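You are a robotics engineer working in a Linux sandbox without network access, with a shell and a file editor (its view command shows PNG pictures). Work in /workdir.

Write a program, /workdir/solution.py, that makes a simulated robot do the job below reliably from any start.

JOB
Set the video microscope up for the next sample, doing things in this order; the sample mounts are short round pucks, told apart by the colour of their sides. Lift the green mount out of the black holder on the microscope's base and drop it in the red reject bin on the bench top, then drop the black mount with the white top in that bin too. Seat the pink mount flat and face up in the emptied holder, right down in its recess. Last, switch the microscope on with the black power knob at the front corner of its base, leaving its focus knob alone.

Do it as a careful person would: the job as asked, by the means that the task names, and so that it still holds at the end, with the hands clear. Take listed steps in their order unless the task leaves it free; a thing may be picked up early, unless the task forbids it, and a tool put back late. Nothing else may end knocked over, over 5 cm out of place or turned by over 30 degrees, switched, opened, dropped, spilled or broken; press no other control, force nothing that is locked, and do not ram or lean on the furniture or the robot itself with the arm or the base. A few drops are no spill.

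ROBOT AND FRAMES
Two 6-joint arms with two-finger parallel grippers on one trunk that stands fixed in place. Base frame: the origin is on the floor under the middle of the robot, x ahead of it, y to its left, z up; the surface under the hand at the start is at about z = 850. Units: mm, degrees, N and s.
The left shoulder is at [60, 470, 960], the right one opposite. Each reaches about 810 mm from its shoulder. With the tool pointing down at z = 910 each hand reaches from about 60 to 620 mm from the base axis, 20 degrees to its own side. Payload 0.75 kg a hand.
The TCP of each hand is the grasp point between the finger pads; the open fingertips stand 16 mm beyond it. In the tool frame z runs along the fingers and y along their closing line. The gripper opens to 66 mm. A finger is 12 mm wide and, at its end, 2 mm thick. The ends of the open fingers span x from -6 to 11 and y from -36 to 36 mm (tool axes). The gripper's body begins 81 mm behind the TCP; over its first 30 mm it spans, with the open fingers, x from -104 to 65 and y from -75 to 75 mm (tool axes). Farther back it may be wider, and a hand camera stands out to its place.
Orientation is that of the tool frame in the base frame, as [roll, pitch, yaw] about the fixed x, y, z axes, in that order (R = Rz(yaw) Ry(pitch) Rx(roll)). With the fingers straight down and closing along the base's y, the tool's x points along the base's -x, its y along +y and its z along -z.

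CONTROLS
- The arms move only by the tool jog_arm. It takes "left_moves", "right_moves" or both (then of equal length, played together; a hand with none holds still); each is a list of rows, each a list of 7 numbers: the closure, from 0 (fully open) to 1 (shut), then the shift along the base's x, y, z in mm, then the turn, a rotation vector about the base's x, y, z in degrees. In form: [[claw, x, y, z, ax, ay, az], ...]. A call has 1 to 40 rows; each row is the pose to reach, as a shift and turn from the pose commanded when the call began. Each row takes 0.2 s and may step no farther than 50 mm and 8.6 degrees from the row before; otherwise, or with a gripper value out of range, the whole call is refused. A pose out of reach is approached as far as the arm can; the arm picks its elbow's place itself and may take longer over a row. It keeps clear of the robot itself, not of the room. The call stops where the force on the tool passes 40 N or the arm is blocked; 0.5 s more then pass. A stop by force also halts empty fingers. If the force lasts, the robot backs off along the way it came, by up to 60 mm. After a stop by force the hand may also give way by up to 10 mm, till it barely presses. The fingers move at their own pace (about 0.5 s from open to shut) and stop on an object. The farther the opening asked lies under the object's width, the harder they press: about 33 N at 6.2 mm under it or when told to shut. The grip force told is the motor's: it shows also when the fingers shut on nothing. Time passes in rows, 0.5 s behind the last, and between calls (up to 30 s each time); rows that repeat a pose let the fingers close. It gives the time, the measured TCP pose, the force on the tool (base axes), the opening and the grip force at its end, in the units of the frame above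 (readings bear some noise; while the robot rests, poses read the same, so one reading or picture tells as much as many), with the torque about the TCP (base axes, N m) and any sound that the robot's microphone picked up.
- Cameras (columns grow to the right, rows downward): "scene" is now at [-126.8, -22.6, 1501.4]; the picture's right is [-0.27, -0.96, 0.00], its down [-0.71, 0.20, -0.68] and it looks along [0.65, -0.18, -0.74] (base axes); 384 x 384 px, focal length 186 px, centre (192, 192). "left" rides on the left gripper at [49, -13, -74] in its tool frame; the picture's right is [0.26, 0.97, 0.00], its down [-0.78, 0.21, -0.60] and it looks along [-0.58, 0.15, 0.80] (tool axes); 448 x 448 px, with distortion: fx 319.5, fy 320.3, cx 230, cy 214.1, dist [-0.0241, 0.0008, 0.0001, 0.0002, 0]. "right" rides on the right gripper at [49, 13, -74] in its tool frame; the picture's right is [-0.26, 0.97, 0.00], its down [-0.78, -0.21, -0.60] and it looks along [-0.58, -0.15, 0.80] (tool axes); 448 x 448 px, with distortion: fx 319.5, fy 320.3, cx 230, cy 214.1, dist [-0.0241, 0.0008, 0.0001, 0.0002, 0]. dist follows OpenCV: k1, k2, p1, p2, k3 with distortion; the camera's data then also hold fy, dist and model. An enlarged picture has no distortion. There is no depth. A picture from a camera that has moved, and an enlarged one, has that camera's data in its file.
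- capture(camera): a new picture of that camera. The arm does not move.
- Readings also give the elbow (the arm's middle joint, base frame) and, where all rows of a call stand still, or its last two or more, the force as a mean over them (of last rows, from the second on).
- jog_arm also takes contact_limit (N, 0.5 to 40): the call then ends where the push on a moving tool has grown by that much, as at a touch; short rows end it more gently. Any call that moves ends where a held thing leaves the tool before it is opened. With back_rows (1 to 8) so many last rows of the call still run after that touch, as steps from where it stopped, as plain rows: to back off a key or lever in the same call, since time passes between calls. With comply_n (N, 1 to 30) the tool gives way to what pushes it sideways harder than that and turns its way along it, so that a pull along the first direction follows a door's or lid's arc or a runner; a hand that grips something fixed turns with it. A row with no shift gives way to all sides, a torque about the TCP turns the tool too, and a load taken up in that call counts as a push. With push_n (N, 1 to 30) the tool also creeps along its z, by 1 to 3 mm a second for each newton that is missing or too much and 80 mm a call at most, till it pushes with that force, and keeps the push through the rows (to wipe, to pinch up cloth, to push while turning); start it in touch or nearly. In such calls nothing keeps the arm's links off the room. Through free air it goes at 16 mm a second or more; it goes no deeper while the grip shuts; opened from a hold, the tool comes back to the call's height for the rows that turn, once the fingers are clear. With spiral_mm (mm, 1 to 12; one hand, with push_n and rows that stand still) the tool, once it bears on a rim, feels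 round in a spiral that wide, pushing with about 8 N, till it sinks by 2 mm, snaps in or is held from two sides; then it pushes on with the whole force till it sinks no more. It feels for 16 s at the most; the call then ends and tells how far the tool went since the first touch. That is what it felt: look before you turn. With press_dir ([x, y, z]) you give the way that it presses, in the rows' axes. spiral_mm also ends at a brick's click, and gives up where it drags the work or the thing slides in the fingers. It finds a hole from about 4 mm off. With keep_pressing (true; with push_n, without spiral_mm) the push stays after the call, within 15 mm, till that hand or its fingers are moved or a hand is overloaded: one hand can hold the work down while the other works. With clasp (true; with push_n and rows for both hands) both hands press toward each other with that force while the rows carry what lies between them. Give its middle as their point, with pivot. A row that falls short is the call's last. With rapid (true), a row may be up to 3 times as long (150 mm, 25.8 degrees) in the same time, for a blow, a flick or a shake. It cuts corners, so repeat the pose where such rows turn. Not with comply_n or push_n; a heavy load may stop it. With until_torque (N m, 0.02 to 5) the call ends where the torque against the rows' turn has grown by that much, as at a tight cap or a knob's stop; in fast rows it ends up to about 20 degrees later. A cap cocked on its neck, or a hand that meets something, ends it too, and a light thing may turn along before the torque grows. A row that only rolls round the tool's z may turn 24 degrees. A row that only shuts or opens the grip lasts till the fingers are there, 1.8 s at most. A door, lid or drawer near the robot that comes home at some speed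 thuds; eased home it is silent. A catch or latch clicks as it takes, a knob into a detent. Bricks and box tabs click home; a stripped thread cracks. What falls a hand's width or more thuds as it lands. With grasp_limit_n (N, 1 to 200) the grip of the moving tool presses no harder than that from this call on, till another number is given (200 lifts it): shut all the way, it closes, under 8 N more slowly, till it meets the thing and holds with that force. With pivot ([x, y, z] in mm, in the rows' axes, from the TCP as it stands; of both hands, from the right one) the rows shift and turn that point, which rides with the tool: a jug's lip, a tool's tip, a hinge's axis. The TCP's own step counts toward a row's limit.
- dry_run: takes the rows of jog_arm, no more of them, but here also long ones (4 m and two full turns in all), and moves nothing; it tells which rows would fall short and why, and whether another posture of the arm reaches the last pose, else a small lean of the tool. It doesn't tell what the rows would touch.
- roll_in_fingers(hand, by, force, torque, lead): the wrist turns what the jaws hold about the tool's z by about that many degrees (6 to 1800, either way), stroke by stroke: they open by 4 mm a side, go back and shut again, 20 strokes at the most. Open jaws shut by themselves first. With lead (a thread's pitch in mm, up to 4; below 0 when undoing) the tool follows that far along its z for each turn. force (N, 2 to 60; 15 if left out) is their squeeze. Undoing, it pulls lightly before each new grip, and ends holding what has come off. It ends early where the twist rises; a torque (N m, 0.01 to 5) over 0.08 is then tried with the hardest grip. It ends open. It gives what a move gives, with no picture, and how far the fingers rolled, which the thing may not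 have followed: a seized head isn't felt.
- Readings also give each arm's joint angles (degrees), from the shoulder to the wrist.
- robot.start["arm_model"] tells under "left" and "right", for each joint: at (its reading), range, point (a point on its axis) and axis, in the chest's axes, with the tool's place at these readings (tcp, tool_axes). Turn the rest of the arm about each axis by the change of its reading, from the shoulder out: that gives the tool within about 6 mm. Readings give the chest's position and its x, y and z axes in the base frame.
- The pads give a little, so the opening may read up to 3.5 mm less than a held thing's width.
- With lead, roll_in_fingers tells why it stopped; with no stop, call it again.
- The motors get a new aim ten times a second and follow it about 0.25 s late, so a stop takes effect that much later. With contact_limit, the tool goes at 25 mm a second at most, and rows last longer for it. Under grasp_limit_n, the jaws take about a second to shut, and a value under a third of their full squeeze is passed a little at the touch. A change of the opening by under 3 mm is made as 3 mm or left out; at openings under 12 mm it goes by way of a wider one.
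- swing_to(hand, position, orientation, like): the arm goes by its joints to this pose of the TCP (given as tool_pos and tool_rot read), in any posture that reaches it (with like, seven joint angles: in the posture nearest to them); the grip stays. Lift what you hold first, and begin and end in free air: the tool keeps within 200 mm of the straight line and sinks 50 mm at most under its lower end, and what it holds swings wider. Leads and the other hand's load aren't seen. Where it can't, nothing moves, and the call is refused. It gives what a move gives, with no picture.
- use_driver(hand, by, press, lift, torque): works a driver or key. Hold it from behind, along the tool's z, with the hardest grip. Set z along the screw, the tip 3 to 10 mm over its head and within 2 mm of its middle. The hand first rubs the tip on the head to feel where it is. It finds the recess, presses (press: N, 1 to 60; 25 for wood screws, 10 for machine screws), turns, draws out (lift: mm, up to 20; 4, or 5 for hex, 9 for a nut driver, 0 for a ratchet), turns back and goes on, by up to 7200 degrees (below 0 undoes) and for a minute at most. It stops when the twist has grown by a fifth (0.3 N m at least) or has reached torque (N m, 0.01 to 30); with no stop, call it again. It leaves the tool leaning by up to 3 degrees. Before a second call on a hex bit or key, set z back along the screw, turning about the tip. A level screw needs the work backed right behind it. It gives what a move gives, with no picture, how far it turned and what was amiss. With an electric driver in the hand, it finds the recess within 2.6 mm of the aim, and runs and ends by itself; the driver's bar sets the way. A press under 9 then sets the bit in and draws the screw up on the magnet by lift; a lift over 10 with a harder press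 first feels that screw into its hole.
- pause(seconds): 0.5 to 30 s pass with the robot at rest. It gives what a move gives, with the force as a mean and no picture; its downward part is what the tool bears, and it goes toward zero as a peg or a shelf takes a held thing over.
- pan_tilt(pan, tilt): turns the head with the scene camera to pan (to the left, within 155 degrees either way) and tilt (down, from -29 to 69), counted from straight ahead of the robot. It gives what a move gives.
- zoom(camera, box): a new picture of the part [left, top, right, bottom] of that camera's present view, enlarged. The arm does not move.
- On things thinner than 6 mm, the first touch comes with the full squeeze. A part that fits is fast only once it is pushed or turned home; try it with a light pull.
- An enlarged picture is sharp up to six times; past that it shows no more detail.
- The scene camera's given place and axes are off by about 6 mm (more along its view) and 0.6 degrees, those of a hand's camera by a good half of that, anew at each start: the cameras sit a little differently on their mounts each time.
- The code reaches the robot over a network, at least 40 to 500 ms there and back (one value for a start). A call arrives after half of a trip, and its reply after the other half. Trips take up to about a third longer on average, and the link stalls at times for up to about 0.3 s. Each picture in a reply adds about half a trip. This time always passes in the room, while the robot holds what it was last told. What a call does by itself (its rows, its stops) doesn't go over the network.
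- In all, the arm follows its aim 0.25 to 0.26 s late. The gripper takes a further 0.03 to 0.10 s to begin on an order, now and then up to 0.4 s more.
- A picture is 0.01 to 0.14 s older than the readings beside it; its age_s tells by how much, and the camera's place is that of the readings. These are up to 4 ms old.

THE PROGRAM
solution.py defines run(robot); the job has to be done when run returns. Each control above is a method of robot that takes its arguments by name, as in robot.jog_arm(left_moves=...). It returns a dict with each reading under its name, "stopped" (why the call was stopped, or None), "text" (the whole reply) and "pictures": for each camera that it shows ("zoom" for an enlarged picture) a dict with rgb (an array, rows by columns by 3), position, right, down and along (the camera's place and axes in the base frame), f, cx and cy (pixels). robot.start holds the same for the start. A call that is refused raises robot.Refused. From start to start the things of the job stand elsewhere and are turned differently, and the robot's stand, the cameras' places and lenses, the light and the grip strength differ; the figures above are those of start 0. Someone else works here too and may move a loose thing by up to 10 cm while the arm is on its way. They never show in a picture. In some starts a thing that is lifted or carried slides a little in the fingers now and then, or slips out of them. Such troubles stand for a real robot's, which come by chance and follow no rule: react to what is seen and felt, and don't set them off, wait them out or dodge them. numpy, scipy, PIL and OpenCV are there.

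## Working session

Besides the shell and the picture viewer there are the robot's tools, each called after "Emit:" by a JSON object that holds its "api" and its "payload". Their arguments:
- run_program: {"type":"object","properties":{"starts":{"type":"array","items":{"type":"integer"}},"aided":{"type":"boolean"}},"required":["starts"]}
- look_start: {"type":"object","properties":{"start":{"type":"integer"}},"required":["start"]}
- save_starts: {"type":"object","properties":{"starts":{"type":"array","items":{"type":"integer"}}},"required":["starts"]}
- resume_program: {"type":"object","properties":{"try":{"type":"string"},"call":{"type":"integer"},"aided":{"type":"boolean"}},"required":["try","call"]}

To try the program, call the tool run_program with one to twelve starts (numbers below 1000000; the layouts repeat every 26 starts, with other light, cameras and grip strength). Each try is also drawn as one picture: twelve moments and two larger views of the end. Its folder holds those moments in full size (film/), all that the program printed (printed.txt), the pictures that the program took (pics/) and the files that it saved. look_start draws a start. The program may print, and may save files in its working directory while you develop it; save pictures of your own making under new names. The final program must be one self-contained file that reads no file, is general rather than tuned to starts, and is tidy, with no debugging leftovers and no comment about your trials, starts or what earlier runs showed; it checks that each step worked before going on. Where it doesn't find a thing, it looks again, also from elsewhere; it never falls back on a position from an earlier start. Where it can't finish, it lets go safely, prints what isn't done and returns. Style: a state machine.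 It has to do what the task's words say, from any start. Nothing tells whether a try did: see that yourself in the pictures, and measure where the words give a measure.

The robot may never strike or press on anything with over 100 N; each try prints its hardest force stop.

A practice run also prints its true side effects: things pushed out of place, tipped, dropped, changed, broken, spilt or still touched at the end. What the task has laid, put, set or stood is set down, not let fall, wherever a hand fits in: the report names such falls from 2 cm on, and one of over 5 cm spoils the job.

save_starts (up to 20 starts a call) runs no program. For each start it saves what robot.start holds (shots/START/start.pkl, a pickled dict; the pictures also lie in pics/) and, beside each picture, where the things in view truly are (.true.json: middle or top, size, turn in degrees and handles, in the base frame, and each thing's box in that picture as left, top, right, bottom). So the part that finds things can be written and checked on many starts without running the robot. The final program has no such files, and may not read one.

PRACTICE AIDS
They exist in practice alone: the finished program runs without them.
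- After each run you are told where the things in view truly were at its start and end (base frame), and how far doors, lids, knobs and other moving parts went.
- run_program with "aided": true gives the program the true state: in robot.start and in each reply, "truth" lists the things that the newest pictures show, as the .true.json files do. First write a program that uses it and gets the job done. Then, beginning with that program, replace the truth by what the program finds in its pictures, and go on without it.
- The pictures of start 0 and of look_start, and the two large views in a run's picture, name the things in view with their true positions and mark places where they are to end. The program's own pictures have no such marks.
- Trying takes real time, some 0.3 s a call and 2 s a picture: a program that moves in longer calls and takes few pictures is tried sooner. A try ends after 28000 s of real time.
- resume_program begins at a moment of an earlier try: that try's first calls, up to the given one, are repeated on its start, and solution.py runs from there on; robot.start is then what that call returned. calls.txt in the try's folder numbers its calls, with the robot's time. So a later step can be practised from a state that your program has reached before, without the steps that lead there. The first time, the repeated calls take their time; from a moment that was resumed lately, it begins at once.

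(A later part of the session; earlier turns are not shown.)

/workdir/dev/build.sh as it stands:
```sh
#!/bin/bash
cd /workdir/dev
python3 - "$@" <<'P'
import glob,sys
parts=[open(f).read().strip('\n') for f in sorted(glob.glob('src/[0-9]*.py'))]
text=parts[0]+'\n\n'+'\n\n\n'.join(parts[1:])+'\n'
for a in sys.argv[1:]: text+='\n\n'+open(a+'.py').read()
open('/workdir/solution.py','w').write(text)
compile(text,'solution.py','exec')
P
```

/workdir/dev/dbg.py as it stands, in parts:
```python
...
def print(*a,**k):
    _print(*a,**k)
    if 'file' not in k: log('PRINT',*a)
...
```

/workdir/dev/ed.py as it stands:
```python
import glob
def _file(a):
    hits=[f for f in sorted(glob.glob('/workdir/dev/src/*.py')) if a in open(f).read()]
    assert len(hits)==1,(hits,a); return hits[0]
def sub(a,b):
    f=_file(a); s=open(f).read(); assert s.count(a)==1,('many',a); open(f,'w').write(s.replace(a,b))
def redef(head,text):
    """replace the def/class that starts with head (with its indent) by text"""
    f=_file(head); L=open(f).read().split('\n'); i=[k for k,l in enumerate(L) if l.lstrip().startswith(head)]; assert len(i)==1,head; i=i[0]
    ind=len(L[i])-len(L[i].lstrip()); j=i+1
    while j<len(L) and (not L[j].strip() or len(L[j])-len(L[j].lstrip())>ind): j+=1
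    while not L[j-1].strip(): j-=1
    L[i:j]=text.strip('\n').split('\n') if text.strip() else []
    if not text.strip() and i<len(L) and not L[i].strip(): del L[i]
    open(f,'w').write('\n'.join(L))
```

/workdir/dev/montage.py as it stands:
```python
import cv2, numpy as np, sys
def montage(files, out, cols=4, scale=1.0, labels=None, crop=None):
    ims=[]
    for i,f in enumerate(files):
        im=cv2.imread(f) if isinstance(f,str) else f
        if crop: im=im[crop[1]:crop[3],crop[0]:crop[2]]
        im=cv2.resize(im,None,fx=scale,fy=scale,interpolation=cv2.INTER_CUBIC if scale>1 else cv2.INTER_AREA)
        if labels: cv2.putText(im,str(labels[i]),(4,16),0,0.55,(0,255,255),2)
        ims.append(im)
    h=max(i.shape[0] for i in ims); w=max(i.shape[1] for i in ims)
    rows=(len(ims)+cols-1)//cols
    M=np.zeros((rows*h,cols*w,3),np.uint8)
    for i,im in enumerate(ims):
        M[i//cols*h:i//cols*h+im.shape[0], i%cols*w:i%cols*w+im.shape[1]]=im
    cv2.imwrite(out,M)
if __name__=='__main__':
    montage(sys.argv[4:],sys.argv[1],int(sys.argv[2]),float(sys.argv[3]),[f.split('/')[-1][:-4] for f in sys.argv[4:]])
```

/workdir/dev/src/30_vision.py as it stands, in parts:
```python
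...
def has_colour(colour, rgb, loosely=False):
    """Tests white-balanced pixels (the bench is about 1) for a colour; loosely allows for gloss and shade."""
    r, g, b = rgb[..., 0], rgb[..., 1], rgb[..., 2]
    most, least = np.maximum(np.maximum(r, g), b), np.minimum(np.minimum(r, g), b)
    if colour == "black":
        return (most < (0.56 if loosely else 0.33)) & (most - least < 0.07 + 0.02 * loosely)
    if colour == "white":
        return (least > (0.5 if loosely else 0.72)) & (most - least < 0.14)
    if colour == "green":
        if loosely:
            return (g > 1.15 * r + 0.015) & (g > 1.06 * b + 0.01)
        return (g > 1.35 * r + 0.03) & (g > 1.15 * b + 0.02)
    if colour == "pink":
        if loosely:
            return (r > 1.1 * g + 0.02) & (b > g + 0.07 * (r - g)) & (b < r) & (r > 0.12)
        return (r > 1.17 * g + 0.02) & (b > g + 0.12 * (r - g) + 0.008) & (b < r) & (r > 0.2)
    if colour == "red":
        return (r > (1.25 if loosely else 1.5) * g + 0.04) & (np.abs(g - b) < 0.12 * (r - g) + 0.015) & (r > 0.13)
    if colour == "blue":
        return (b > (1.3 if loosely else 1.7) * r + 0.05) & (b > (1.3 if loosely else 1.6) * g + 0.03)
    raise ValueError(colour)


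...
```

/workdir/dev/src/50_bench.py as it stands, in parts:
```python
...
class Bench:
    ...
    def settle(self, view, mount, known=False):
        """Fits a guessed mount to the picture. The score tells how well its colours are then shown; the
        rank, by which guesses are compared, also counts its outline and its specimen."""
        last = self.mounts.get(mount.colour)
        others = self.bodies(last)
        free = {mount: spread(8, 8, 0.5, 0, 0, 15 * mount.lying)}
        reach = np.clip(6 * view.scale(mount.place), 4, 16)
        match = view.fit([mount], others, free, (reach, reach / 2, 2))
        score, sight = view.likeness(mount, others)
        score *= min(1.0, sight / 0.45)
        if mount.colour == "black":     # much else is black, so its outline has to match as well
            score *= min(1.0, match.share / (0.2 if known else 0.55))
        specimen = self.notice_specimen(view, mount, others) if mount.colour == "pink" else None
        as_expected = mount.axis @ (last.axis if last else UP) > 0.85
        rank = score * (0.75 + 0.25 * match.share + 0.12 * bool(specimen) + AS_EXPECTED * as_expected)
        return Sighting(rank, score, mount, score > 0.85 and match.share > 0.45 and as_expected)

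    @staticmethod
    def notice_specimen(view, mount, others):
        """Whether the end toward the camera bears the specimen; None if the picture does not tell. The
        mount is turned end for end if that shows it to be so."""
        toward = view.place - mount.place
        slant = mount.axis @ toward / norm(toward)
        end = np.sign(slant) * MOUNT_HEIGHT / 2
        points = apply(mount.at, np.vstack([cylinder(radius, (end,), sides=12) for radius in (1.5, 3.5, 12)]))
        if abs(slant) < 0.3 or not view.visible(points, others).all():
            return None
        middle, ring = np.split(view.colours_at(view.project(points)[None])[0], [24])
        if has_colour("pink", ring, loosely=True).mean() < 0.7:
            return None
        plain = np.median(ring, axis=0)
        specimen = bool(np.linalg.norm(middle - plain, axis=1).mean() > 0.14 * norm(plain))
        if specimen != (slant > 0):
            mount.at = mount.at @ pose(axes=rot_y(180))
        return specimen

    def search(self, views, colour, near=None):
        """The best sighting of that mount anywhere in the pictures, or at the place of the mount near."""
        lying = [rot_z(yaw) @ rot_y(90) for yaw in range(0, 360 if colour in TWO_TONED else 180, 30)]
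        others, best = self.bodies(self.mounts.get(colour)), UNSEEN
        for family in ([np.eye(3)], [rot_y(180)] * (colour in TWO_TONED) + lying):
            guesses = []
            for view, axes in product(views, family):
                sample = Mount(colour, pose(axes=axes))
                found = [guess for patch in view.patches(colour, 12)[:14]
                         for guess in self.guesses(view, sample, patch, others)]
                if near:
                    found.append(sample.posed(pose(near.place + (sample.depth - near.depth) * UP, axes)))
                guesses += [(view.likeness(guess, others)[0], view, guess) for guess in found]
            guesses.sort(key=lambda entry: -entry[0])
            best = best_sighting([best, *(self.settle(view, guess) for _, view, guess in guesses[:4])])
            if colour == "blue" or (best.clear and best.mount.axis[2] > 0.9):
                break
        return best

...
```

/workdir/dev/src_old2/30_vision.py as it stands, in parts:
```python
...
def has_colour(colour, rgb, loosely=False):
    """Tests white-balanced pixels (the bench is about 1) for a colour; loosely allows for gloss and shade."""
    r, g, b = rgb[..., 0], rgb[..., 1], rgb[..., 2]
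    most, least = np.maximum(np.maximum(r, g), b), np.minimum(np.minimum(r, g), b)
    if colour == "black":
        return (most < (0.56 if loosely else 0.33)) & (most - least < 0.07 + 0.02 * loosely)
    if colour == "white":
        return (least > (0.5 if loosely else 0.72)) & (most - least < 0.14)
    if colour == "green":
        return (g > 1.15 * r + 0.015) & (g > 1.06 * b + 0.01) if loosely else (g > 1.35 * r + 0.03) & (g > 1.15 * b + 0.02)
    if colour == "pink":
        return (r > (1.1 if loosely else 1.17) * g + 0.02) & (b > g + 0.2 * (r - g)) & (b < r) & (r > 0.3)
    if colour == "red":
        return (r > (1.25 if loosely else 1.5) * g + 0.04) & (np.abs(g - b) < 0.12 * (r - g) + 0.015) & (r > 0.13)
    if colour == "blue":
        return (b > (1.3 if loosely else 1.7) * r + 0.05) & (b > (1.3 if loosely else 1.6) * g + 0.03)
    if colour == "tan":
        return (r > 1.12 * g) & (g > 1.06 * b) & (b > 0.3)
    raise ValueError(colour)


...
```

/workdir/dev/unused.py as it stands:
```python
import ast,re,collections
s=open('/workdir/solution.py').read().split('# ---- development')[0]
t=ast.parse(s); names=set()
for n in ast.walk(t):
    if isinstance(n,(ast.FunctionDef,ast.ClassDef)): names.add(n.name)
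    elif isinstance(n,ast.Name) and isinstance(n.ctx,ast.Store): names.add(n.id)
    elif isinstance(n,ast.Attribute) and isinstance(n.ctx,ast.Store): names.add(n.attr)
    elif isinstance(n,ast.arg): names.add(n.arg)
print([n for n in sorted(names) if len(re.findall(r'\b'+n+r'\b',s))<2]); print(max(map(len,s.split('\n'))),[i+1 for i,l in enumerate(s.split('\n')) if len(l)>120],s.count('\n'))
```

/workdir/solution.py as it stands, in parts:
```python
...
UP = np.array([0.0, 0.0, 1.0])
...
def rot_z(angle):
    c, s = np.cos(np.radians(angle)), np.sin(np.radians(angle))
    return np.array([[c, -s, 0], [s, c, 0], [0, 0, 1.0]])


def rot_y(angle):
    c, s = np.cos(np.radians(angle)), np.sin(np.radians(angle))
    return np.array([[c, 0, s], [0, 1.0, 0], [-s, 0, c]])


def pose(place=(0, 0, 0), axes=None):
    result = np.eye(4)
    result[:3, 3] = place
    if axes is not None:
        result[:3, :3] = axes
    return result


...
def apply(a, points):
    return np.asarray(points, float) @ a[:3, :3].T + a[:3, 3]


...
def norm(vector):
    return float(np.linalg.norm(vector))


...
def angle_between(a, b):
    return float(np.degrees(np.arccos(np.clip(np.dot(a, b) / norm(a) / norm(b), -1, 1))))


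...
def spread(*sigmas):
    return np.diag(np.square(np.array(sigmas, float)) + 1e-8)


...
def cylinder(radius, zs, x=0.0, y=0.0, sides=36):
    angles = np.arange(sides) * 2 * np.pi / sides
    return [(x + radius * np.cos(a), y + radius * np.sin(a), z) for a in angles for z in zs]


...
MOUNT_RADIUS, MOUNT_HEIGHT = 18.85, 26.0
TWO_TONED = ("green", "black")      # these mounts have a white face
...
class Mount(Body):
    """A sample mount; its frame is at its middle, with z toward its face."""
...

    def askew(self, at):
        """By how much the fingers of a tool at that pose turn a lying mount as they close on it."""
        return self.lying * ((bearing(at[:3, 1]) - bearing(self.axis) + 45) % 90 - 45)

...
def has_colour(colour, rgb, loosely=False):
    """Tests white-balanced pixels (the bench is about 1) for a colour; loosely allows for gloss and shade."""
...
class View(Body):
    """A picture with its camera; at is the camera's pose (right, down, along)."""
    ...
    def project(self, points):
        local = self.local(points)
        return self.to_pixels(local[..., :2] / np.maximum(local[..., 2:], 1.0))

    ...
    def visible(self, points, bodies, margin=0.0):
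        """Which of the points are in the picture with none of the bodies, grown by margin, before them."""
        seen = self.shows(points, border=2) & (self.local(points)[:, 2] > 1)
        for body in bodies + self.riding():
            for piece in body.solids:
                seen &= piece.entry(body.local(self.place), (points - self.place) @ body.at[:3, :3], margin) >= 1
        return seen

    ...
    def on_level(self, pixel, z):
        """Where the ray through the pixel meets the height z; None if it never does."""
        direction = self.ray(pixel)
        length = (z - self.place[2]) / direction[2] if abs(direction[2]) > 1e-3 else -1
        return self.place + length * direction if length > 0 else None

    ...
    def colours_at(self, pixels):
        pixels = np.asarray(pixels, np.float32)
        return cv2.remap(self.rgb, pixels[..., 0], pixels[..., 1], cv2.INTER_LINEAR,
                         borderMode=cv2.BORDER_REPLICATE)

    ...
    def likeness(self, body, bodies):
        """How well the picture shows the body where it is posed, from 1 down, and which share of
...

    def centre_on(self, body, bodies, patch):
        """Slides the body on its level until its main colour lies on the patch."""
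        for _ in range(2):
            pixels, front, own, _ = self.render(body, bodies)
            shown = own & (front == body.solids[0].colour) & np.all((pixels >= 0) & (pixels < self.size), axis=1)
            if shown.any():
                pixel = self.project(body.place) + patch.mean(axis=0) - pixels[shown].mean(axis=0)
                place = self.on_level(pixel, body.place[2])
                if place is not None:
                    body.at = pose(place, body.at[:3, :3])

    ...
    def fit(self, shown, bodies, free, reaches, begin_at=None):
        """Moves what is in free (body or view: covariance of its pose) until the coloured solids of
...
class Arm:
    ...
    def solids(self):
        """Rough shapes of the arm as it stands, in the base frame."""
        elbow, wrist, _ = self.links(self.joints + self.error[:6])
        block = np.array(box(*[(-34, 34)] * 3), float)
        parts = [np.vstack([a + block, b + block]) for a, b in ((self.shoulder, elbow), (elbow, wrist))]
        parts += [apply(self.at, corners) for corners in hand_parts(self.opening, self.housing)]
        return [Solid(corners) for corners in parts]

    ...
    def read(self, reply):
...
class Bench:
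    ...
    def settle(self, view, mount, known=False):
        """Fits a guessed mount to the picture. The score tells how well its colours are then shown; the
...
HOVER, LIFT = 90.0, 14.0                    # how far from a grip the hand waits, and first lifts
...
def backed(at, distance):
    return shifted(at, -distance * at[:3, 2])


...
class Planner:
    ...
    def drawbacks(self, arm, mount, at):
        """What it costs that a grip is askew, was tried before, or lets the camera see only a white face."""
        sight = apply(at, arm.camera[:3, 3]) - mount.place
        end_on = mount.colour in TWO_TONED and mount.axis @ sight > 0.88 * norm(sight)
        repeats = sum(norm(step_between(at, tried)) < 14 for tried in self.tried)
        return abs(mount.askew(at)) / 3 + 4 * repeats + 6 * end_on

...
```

View /workdir/dev/m2.png

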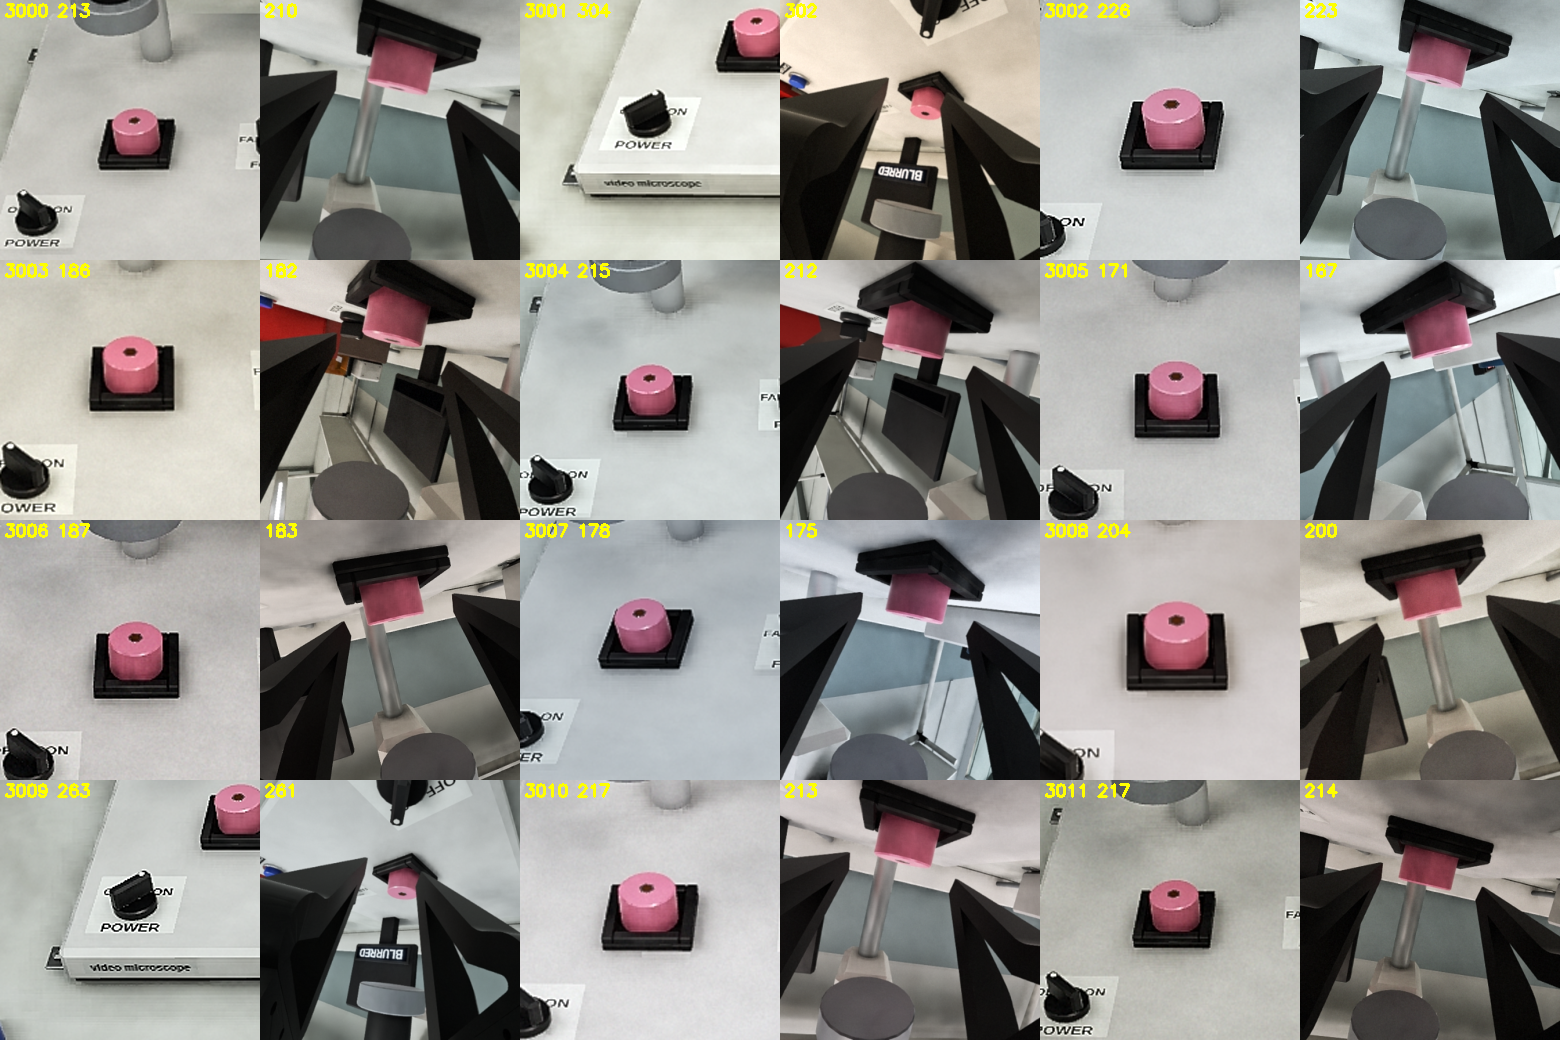

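View /workdir/dev/m3.png

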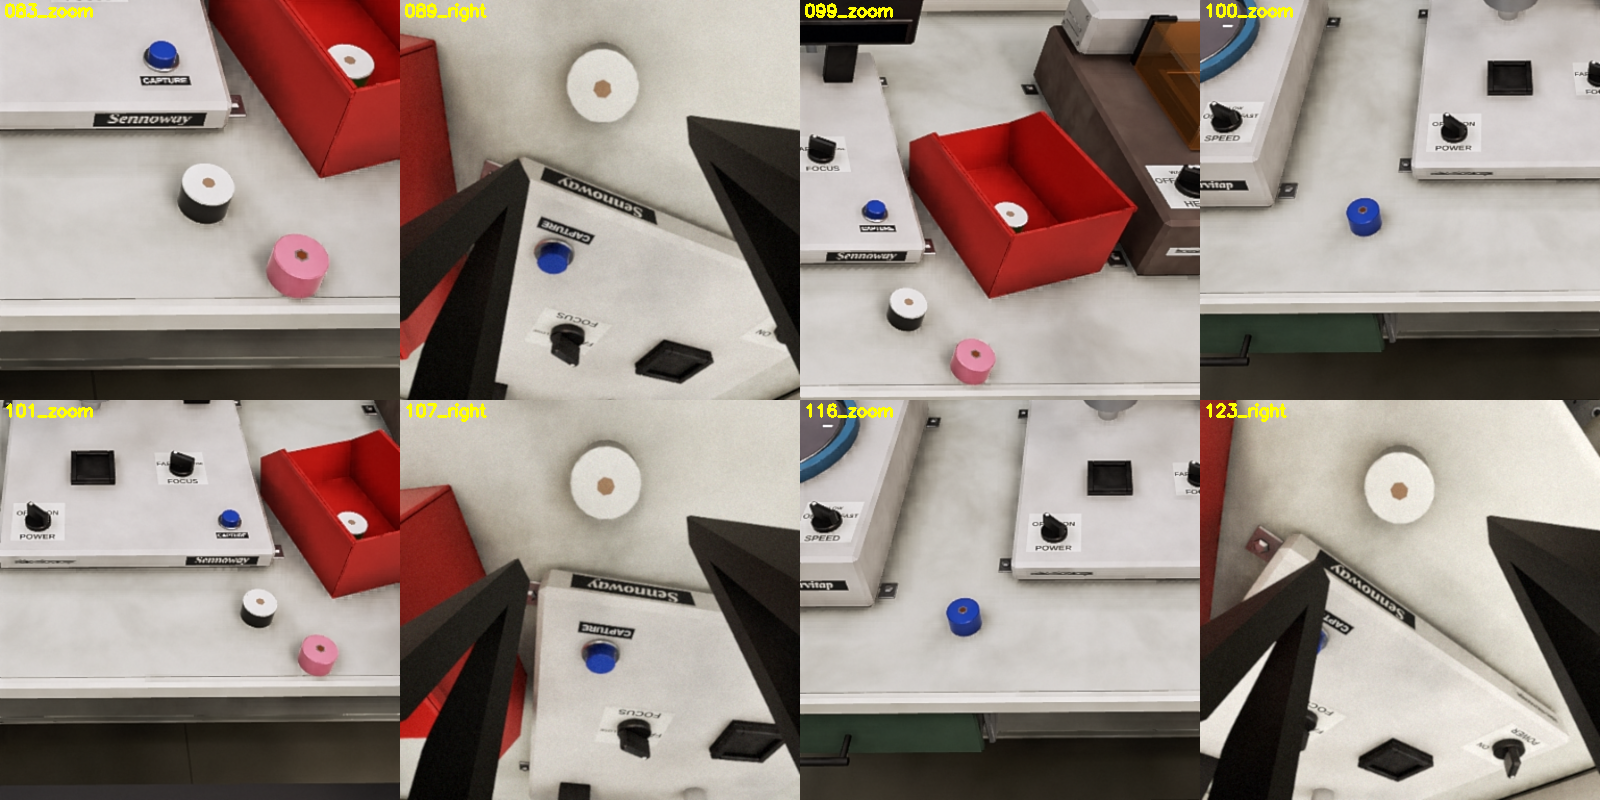

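```bash
cd /workdir/dev && ls; cat > t71.py <<'P'
import sys,json,cv2,numpy as np
sys.path.insert(0,'/workdir')
import importlib, solution as S
from solution import *
from montage import montage
def load(f):
    j=json.load(open(f[:-4]+'.json')); j['rgb']=cv2.imread(f)[...,::-1]
    return j
d='/workdir/runs/032_start3008/pics/'
ims=[]
for n in ('089_right','107_right','123_right','129_right','134_right'):
    p=load(d+n+'.png'); v=View(p)
    r,g,b=v.rgb[...,0],v.rgb[...,1],v.rgb[...,2]
    tan=(r>1.15*g)&(g>1.12*b)&(r>0.3)
    cnt,lab,st,cen=cv2.connectedComponentsWithStats(tan.astype(np.uint8))
    i=1+np.argmax(st[1:,4]); px=cen[i]
    top=v.on_level(px,876)
    bench=Bench(None,[])
    m=Mount('black',pose(top-13*UP))
    s=bench.settle(v,m,known=True)
    m2=Mount('black',pose(top-13*UP+np.array([3,2,0])))
    match=v.fit([m2],[],{m2:spread(8,8,.5,0,0,0)},(12,6,2))
    sight=v.place-m.place
    print(n,st[i,4],np.round(v.colours_at(px[None,None])[0,0],2),'cos',round(sight[2]/norm(sight),3),'score',round(s.score,2),'lik',np.round(v.likeness(m,[]),2),'share',match.hits,match.expected,np.round(m2.place-top,1))
    u,w=map(int,px); R=90
    im=cv2.copyMakeBorder(cv2.imread(d+n+'.png'),R,R,R,R,0)[w:w+2*R,u:u+2*R]
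    ims.append(cv2.resize(im,(360,360)))
montage(ims,'m3.png',5)
P
python3 t71.py
```

```text
build.sh
dbg.py
ed.py
expbase.py
explib.py
final_a.py.txt
final_b.py.txt
fric.py
grid.py
ik.py
inj.py
inj2.py
inj3.py
kin.py
knobs.pkl
m.png
m1.png
m2.png
m3.png
montage.py
mount.pkl
old_exp1.txt
p.png
plot.py
poses.pkl
src
src_old1
src_old2
src_old3
src_old4
src_old5
src_old6
sumry.py
t1.py
t10.py
t11.py
t12.py
t13.py
t14.py
t15.py
t16.py
t17.py
t18.py
t19.py
t2.py
t20.py
t21.py
t22.py
t23.py
t24.py
t25.py
t26.py
t27.py
t28.py
t29.py
t3.py
t30.py
t31.py
t32.py
t33.py
t34.py
t35.py
t36.py
t37.py
t38.py
t39.py
t4.py
t40.py
t41.py
t42.pkl
t42.py
t43.py
t44.py
t45.py
t46.py
t47.py
t48.py
t49.py
t5.py
t50.py
t6.py
t60.py
t61.py
t62.py
t63.py
t64.py
t7.py
t70.py
t8.py
t9.py
unused.py
v.py
089_right 8612 [0.56 0.13 0.11] cos 0.763 score 0.0 lik [0.   0.95] share 0 81 [  3.   2. -13.]
107_right 8706 [0.64 0.16 0.12] cos 0.743 score 0.0 lik [0. 1.] share 0 98 [  3.   2. -13.]
123_right 5396 [0.53 0.15 0.13] cos 0.795 score 0.0 lik [0.02 0.81] share 0 68 [  3.   2. -13.]
129_right 504 [0.58 0.44 0.34] cos 0.899 score 0.69 lik [0.69 1.  ] share 36 96 [  0.7  -0.9 -12.9]
134_right 783 [0.53 0.4  0.29] cos 0.829 score 0.76 lik [0.76 1.  ] share 26 111 [  1.7   0.2 -12.9]
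```

View /workdir/dev/m3.png

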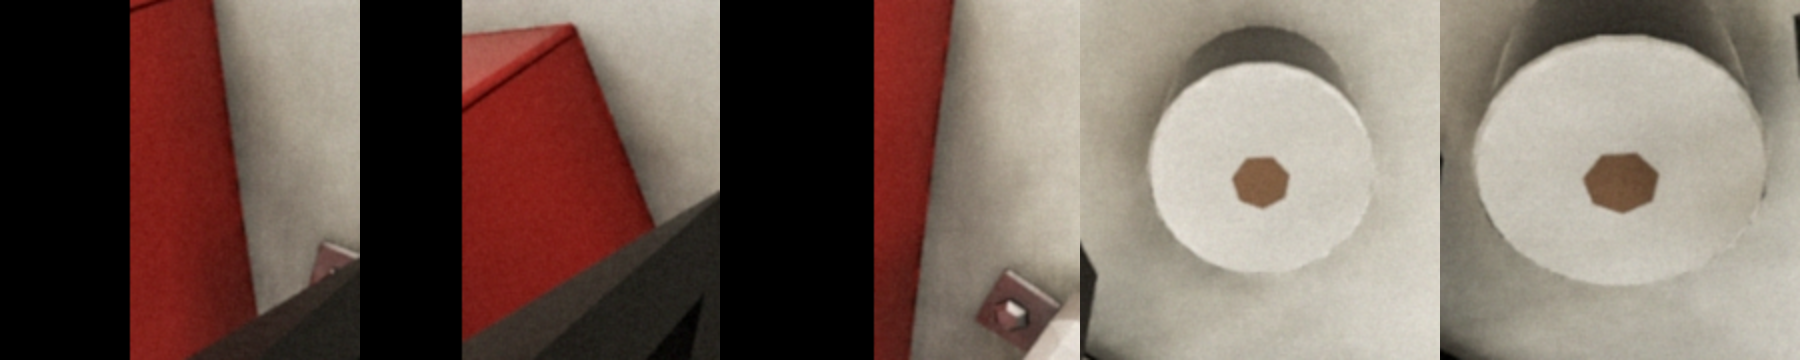

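```bash
cd /workdir/dev && cp -r src src_old7 && python3 - <<'P'
from ed import *
sub('''    def askew(self, at):
''','''    def end_on(self, eye):
        """Whether from there little but a white face shows of it, as its glossy side mirrors the bench."""
        return self.colour in TWO_TONED and angle_between(self.axis, eye - self.place) < 28

    def askew(self, at):
''')
sub('''        sight = apply(at, arm.camera[:3, 3]) - mount.place
        end_on = mount.colour in TWO_TONED and mount.axis @ sight > 0.88 * norm(sight)
''','''        end_on = any(mount.end_on(apply(backed(at, distance), arm.camera[:3, 3])) for distance in (0, HOVER))
''')
sub('''        specimen = self.notice_specimen(view, mount, others) if mount.colour == "pink" else None
''','''        if known and mount.end_on(view.place) and view.shows_specimen(mount, 1, others):
            score = max(score, 0.7)
        specimen = mount.colour == "pink" and self.notice_face(view, mount, others)
''')
old=open('src/50_bench.py').read()
a=old.index('    @staticmethod\n    def notice_specimen'); b=old.index('    def search(self')
new='''    @staticmethod
    def notice_face(view, mount, others):
        """Whether the end toward the camera bears the specimen; None if the picture does not tell. The
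        mount is turned end for end if that shows it to be so."""
        slant = np.cos(np.radians(angle_between(mount.axis, view.place - mount.place)))
        specimen = view.shows_specimen(mount, np.sign(slant), others) if abs(slant) >= 0.3 else None
        if specimen is not None and specimen != (slant > 0):
            mount.at = mount.at @ pose(axes=rot_y(180))
        return specimen

'''
open('src/50_bench.py','w').write(old[:a]+new+old[b:])
sub('''    def centre_on(self, body, bodies, patch):
''','''    def shows_specimen(self, mount, end, bodies):
        """Whether that end of the mount (1 or -1) bears the specimen; None if the picture does not tell."""
        rings = [cylinder(radius, (end * MOUNT_HEIGHT / 2,), sides=12) for radius in (1.5, 3.5, 12)]
        points = apply(mount.at, np.vstack(rings))
        middle, ring = np.split(self.colours_at(self.project(points)[None])[0], [24])
        if not self.visible(points, bodies).all() or has_colour(mount.solids[-1].colour, ring, True).mean() < 0.7:
            return None
        plain = np.median(ring, axis=0)
        return bool(np.linalg.norm(middle - plain, axis=1).mean() > 0.14 * norm(plain))

    def centre_on(self, body, bodies, patch):
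''')
P
./build.sh && python3 unused.py && diff <(cat final_b.py.txt) ../solution.py
cat > t72.py <<'P'
import sys,json,cv2,numpy as np
sys.path.insert(0,'/workdir')
from solution import *
def load(f):
    j=json.load(open(f[:-4]+'.json')); j['rgb']=cv2.imread(f)[...,::-1]
    return j
d='/workdir/runs/032_start3008/pics/'
rng=np.random.default_rng(0)
for n in ('089_right','107_right','123_right','129_right','134_right'):
    p=load(d+n+'.png'); v=View(p)
    r,g,b=v.rgb[...,0],v.rgb[...,1],v.rgb[...,2]
    tan=(r>1.15*g)&(g>1.12*b)&(r>0.3)&(r<1.6*g)
    tan=cv2.morphologyEx(tan.astype(np.uint8),cv2.MORPH_OPEN,np.ones((7,7),np.uint8))
    cnt,lab,st,cen=cv2.connectedComponentsWithStats(tan)
    i=1+np.argmax(st[1:,4]); px=cen[i]
    top=v.on_level(px,876); bench=Bench(None,[])
    print(n,px.round(),'angle',round(angle_between(UP,v.place-top+13*UP)), 'plain likeness', np.round(v.likeness(Mount('black',pose(top-13*UP)),[]),2))
    for off in (0,2,4,6,10,20,40):
        res=[]
        for a in range(0,360,45):
            m=Mount('black',pose(top-13*UP+off*rot_z(a)[:,0]))
            s=bench.settle(v,m,known=True)
            res.append(f'{s.score:.2f}/{norm((m.place-top)[:2]):4.1f}')
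        print('  ',off,' '.join(res))
P
python3 t72.py
```

```text
['calibrate', 'carry', 'check_bin', 'give_up', 'pick', 'plan', 'recover', 'survey', 'switch_on']
120 [] 2035
265a266,269
>     def end_on(self, eye):
>         """Whether from there little but a white face shows of it, as its glossy side mirrors the bench."""
>         return self.colour in TWO_TONED and angle_between(self.axis, eye - self.place) < 28
> 
494a499,508
>     def shows_specimen(self, mount, end, bodies):
>         """Whether that end of the mount (1 or -1) bears the specimen; None if the picture does not tell."""
>         rings = [cylinder(radius, (end * MOUNT_HEIGHT / 2,), sides=12) for radius in (1.5, 3.5, 12)]
>         points = apply(mount.at, np.vstack(rings))
>         middle, ring = np.split(self.colours_at(self.project(points)[None])[0], [24])
>         if not self.visible(points, bodies).all() or has_colour(mount.solids[-1].colour, ring, True).mean() < 0.7:
>             return None
>         plain = np.median(ring, axis=0)
>         return bool(np.linalg.norm(middle - plain, axis=1).mean() > 0.14 * norm(plain))
> 
1050c1064,1066
<         specimen = self.notice_specimen(view, mount, others) if mount.colour == "pink" else None
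---
>         if known and mount.end_on(view.place) and view.shows_specimen(mount, 1, others):
>             score = max(score, 0.7)
>         specimen = mount.colour == "pink" and self.notice_face(view, mount, others)
1056c1072
<     def notice_specimen(view, mount, others):
---
>     def notice_face(view, mount, others):
1059,1070c1075,1077
<         toward = view.place - mount.place
<         slant = mount.axis @ toward / norm(toward)
<         end = np.sign(slant) * MOUNT_HEIGHT / 2
<         points = apply(mount.at, np.vstack([cylinder(radius, (end,), sides=12) for radius in (1.5, 3.5, 12)]))
<         if abs(slant) < 0.3 or not view.visible(points, others).all():
<             return None
<         middle, ring = np.split(view.colours_at(view.project(points)[None])[0], [24])
<         if has_colour("pink", ring, loosely=True).mean() < 0.7:
<             return None
<         plain = np.median(ring, axis=0)
<         specimen = bool(np.linalg.norm(middle - plain, axis=1).mean() > 0.14 * norm(plain))
<         if specimen != (slant > 0):
---
>         slant = np.cos(np.radians(angle_between(mount.axis, view.place - mount.place)))
>         specimen = view.shows_specimen(mount, np.sign(slant), others) if abs(slant) >= 0.3 else None
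>         if specimen is not None and specimen != (slant > 0):
1406,1407c1413
<         sight = apply(at, arm.camera[:3, 3]) - mount.place
<         end_on = mount.colour in TWO_TONED and mount.axis @ sight > 0.88 * norm(sight)
---
>         end_on = any(mount.end_on(apply(backed(at, distance), arm.camera[:3, 3])) for distance in (0, HOVER))
089_right [226.  99.] angle 18 plain likeness [0.25 1.  ]
   0 0.70/ 1.3 0.70/ 1.3 0.70/ 1.3 0.70/ 1.3 0.70/ 1.3 0.70/ 1.3 0.70/ 1.3 0.70/ 1.3
   2 0.70/ 1.3 0.70/ 1.3 0.70/ 1.3 0.70/ 1.3 0.70/ 1.3 0.70/ 1.3 0.70/ 1.3 0.70/ 1.3
   4 0.70/ 1.3 0.70/ 1.3 0.70/ 1.3 0.70/ 1.3 0.70/ 1.3 0.70/ 1.3 0.70/ 1.3 0.70/ 1.3
   6 0.70/ 0.8 0.70/ 0.8 0.70/ 1.2 0.70/ 1.2 0.70/ 1.3 0.70/ 1.3 0.70/ 1.3 0.70/ 1.2
   10 0.70/ 0.9 0.70/ 0.9 0.70/ 1.0 0.70/ 1.3 0.70/ 1.3 0.70/ 1.3 0.70/ 1.3 0.70/ 1.2
   20 0.70/22.8 0.00/23.3 0.00/23.0 0.01/20.9 0.70/20.3 0.70/23.1 0.70/22.7 0.70/22.2
   40 0.00/40.8 0.00/46.8 0.00/39.8 0.00/40.0 0.00/41.3 0.00/41.5 0.00/40.0 0.00/40.0
107_right [230.  96.] angle 18 plain likeness [0.18 1.  ]
   0 0.70/ 1.2 0.70/ 1.2 0.70/ 1.2 0.70/ 1.2 0.70/ 1.2 0.70/ 1.2 0.70/ 1.2 0.70/ 1.2
   2 0.70/ 1.2 0.70/ 1.2 0.70/ 1.2 0.70/ 1.2 0.70/ 1.2 0.70/ 1.2 0.70/ 1.2 0.70/ 1.2
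   4 0.70/ 1.2 0.70/ 1.2 0.70/ 1.2 0.70/ 1.2 0.70/ 1.2 0.70/ 1.2 0.70/ 1.2 0.70/ 1.2
   6 0.70/ 0.9 0.70/ 1.0 0.70/ 1.3 0.70/ 1.3 0.70/ 1.3 0.70/ 1.2 0.70/ 1.2 0.70/ 1.0
   10 0.70/ 1.0 0.70/ 1.0 0.70/ 1.1 0.70/ 1.3 0.70/ 1.3 0.70/ 1.2 0.70/ 1.0 0.70/ 0.9
   20 0.70/23.2 0.70/23.1 0.00/23.0 0.00/23.2 0.70/23.0 0.70/21.1 0.70/22.7 0.70/23.4
   40 0.00/39.6 0.00/40.0 0.00/38.6 0.00/40.0 0.00/41.6 0.00/40.9 0.00/39.2 0.00/40.0
123_right [223. 102.] angle 18 plain likeness [0.43 1.  ]
   0 0.70/ 1.3 0.70/ 1.3 0.70/ 1.3 0.70/ 1.3 0.70/ 1.3 0.70/ 1.3 0.70/ 1.3 0.70/ 1.3
   2 0.70/ 1.3 0.70/ 1.3 0.70/ 1.3 0.70/ 1.3 0.70/ 1.3 0.70/ 1.3 0.70/ 1.3 0.70/ 1.3
   4 0.70/ 1.3 0.70/ 1.3 0.70/ 1.3 0.70/ 1.3 0.70/ 1.3 0.70/ 1.3 0.70/ 1.3 0.70/ 1.3
   6 0.70/ 0.9 0.70/ 1.0 0.70/ 1.0 0.70/ 1.3 0.70/ 1.4 0.70/ 1.3 0.70/ 1.3 0.70/ 1.2
   10 0.70/ 1.0 0.70/ 1.0 0.70/ 1.0 0.70/ 1.2 0.70/ 1.4 0.70/ 1.3 0.70/ 1.2 0.70/ 1.1
   20 0.70/22.8 0.00/23.1 0.00/22.5 0.01/22.6 0.00/23.2 0.70/23.3 0.70/22.4 0.70/22.9
   40 0.00/40.7 0.00/43.4 0.00/40.0 0.00/39.4 0.00/40.7 0.00/41.8 0.00/40.0 0.00/40.0
129_right [227. 155.] angle 26 plain likeness [0.61 1.  ]
   0 0.70/ 1.2 0.70/ 1.2 0.70/ 1.2 0.70/ 1.2 0.70/ 1.2 0.70/ 1.2 0.70/ 1.2 0.70/ 1.2
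   2 0.70/ 1.2 0.70/ 1.2 0.70/ 1.2 0.70/ 1.2 0.70/ 1.2 0.70/ 1.2 0.70/ 1.2 0.70/ 1.2
   4 0.70/ 1.1 0.70/ 1.1 0.70/ 1.1 0.70/ 1.2 0.70/ 1.2 0.70/ 1.2 0.70/ 1.2 0.70/ 1.2
   6 0.70/ 1.1 0.70/ 1.1 0.70/ 1.1 0.70/ 1.1 0.72/ 1.2 0.70/ 1.2 0.70/ 1.2 0.70/ 1.2
   10 0.70/ 1.1 0.70/ 1.0 0.70/ 0.8 0.70/ 0.9 0.70/ 0.8 0.70/ 1.1 0.70/ 1.2 0.70/ 1.1
   20 0.00/22.9 0.00/24.3 0.00/24.3 0.01/20.9 0.70/22.9 0.70/21.5 0.70/23.1 0.70/22.1
   40 0.00/35.5 0.00/43.0 0.01/39.1 0.00/40.0 0.00/39.8 0.00/43.9 0.00/40.0 0.00/40.2
134_right [234. 214.] angle 34 plain likeness [0.67 1.  ]
   0 0.76/ 1.5 0.76/ 1.5 0.76/ 1.5 0.76/ 1.5 0.76/ 1.5 0.76/ 1.5 0.76/ 1.5 0.76/ 1.5
   2 0.76/ 1.4 0.76/ 1.4 0.75/ 1.5 0.79/ 1.7 0.84/ 2.0 0.84/ 2.0 0.76/ 1.6 0.75/ 1.6
   4 0.76/ 1.5 0.76/ 1.4 0.76/ 1.4 0.76/ 1.5 0.79/ 1.6 0.82/ 1.9 0.76/ 1.5 0.75/ 1.6
   6 0.76/ 1.3 0.75/ 1.3 0.77/ 1.3 0.77/ 1.3 0.87/ 2.2 0.86/ 2.3 0.77/ 1.6 0.74/ 1.6
   10 0.06/ 7.3 0.49/ 1.9 0.24/ 2.3 0.13/ 9.4 0.13/ 8.2 0.85/ 2.3 0.76/ 1.6 0.66/ 1.8
   20 0.01/23.5 0.00/25.5 0.02/23.5 0.03/21.3 0.00/20.0 0.70/23.5 0.70/22.9 0.01/23.0
   40 0.05/47.5 0.00/37.7 0.00/38.4 0.02/40.7 0.00/40.0 0.00/40.0 0.00/39.0 0.00/40.1
```

```bash
cd /workdir/dev && python3 - <<'P'
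from ed import *
sub('''        plain = np.median(ring, axis=0)
        return bool(''','''        if mount.colour in TWO_TONED:
            return bool(has_colour("tan", middle).mean() > 0.5)
        plain = np.median(ring, axis=0)
        return bool(''')
sub('''    if colour == "blue":
        return (b >''','''    if colour == "tan":
        return (r > 1.12 * g) & (r < 1.7 * g) & (g > 1.08 * b) & (r > 0.25)
    if colour == "blue":
        return (b >''')
sub('''has_colour(mount.solids[-1].colour, ring, True).mean() < 0.7:
''','''has_colour(face, ring, loosely=True).mean() < 0.7:
''')
sub('''        points = apply(mount.at, np.vstack(rings))
''','''        points, face = apply(mount.at, np.vstack(rings)), mount.solids[-1].colour
''')
P
./build.sh && python3 unused.py && python3 t72.py | cut -c1-90
```

```text
['calibrate', 'carry', 'check_bin', 'give_up', 'pick', 'plan', 'recover', 'survey', 'switch_on']
120 [] 2039
089_right [226.  99.] angle 18 plain likeness [0.25 1.  ]
   0 0.70/ 1.3 0.70/ 1.3 0.70/ 1.3 0.70/ 1.3 0.70/ 1.3 0.70/ 1.3 0.70/ 1.3 0.70/ 1.3
   2 0.70/ 1.3 0.70/ 1.3 0.70/ 1.3 0.70/ 1.3 0.70/ 1.3 0.70/ 1.3 0.70/ 1.3 0.70/ 1.3
   4 0.70/ 1.3 0.70/ 1.3 0.70/ 1.3 0.70/ 1.3 0.70/ 1.3 0.70/ 1.3 0.70/ 1.3 0.70/ 1.3
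   6 0.70/ 0.8 0.70/ 0.8 0.70/ 1.2 0.70/ 1.2 0.70/ 1.3 0.70/ 1.3 0.70/ 1.3 0.70/ 1.2
   10 0.70/ 0.9 0.70/ 0.9 0.70/ 1.0 0.70/ 1.3 0.70/ 1.3 0.70/ 1.3 0.70/ 1.3 0.70/ 1.2
   20 0.00/22.8 0.00/23.3 0.00/23.0 0.01/20.9 0.00/20.3 0.00/23.1 0.01/22.7 0.00/22.2
   40 0.00/40.8 0.00/46.8 0.00/39.8 0.00/40.0 0.00/41.3 0.00/41.5 0.00/40.0 0.00/40.0
107_right [230.  96.] angle 18 plain likeness [0.18 1.  ]
   0 0.70/ 1.2 0.70/ 1.2 0.70/ 1.2 0.70/ 1.2 0.70/ 1.2 0.70/ 1.2 0.70/ 1.2 0.70/ 1.2
   2 0.70/ 1.2 0.70/ 1.2 0.70/ 1.2 0.70/ 1.2 0.70/ 1.2 0.70/ 1.2 0.70/ 1.2 0.70/ 1.2
   4 0.70/ 1.2 0.70/ 1.2 0.70/ 1.2 0.70/ 1.2 0.70/ 1.2 0.70/ 1.2 0.70/ 1.2 0.70/ 1.2
   6 0.70/ 0.9 0.70/ 1.0 0.70/ 1.3 0.70/ 1.3 0.70/ 1.3 0.70/ 1.2 0.70/ 1.2 0.70/ 1.0
   10 0.70/ 1.0 0.70/ 1.0 0.70/ 1.1 0.70/ 1.3 0.70/ 1.3 0.70/ 1.2 0.70/ 1.0 0.70/ 0.9
   20 0.00/23.2 0.00/23.1 0.00/23.0 0.00/23.2 0.00/23.0 0.00/21.1 0.01/22.7 0.00/23.4
   40 0.00/39.6 0.00/40.0 0.00/38.6 0.00/40.0 0.00/41.6 0.00/40.9 0.00/39.2 0.00/40.0
123_right [223. 102.] angle 18 plain likeness [0.43 1.  ]
   0 0.70/ 1.3 0.70/ 1.3 0.70/ 1.3 0.70/ 1.3 0.70/ 1.3 0.70/ 1.3 0.70/ 1.3 0.70/ 1.3
   2 0.70/ 1.3 0.70/ 1.3 0.70/ 1.3 0.70/ 1.3 0.70/ 1.3 0.70/ 1.3 0.70/ 1.3 0.70/ 1.3
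   4 0.70/ 1.3 0.70/ 1.3 0.70/ 1.3 0.70/ 1.3 0.70/ 1.3 0.70/ 1.3 0.70/ 1.3 0.70/ 1.3
   6 0.70/ 0.9 0.70/ 1.0 0.70/ 1.0 0.70/ 1.3 0.70/ 1.4 0.70/ 1.3 0.70/ 1.3 0.70/ 1.2
   10 0.70/ 1.0 0.70/ 1.0 0.70/ 1.0 0.70/ 1.2 0.70/ 1.4 0.70/ 1.3 0.70/ 1.2 0.70/ 1.1
   20 0.00/22.8 0.00/23.1 0.00/22.5 0.01/22.6 0.00/23.2 0.00/23.3 0.01/22.4 0.01/22.9
   40 0.00/40.7 0.00/43.4 0.00/40.0 0.00/39.4 0.00/40.7 0.00/41.8 0.00/40.0 0.00/40.0
129_right [227. 155.] angle 26 plain likeness [0.61 1.  ]
   0 0.70/ 1.2 0.70/ 1.2 0.70/ 1.2 0.70/ 1.2 0.70/ 1.2 0.70/ 1.2 0.70/ 1.2 0.70/ 1.2
   2 0.70/ 1.2 0.70/ 1.2 0.70/ 1.2 0.70/ 1.2 0.70/ 1.2 0.70/ 1.2 0.70/ 1.2 0.70/ 1.2
   4 0.70/ 1.1 0.70/ 1.1 0.70/ 1.1 0.70/ 1.2 0.70/ 1.2 0.70/ 1.2 0.70/ 1.2 0.70/ 1.2
   6 0.70/ 1.1 0.70/ 1.1 0.70/ 1.1 0.70/ 1.1 0.72/ 1.2 0.70/ 1.2 0.70/ 1.2 0.70/ 1.2
   10 0.70/ 1.1 0.70/ 1.0 0.70/ 0.8 0.70/ 0.9 0.70/ 0.8 0.70/ 1.1 0.70/ 1.2 0.70/ 1.1
   20 0.00/22.9 0.00/24.3 0.00/24.3 0.01/20.9 0.00/22.9 0.00/21.5 0.01/23.1 0.02/22.1
   40 0.00/35.5 0.00/43.0 0.01/39.1 0.00/40.0 0.00/39.8 0.00/43.9 0.00/40.0 0.00/40.2
134_right [234. 214.] angle 34 plain likeness [0.67 1.  ]
   0 0.76/ 1.5 0.76/ 1.5 0.76/ 1.5 0.76/ 1.5 0.76/ 1.5 0.76/ 1.5 0.76/ 1.5 0.76/ 1.5
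   2 0.76/ 1.4 0.76/ 1.4 0.75/ 1.5 0.79/ 1.7 0.84/ 2.0 0.84/ 2.0 0.76/ 1.6 0.75/ 1.6
   4 0.76/ 1.5 0.76/ 1.4 0.76/ 1.4 0.76/ 1.5 0.79/ 1.6 0.82/ 1.9 0.76/ 1.5 0.75/ 1.6
   6 0.76/ 1.3 0.75/ 1.3 0.77/ 1.3 0.77/ 1.3 0.87/ 2.2 0.86/ 2.3 0.77/ 1.6 0.74/ 1.6
   10 0.06/ 7.3 0.49/ 1.9 0.24/ 2.3 0.13/ 9.4 0.13/ 8.2 0.85/ 2.3 0.76/ 1.6 0.66/ 1.8
   20 0.01/23.5 0.00/25.5 0.02/23.5 0.03/21.3 0.00/20.0 0.00/23.5 0.01/22.9 0.01/23.0
   40 0.05/47.5 0.00/37.7 0.00/38.4 0.02/40.7 0.00/40.0 0.00/40.0 0.00/39.0 0.00/40.1
```

```bash
cd /workdir/dev && cp ../solution.py final_c.py.txt && md5sum ../solution.py
```

```text
70d325155c71b346bff59ef8e95e158d  ../solution.py
```

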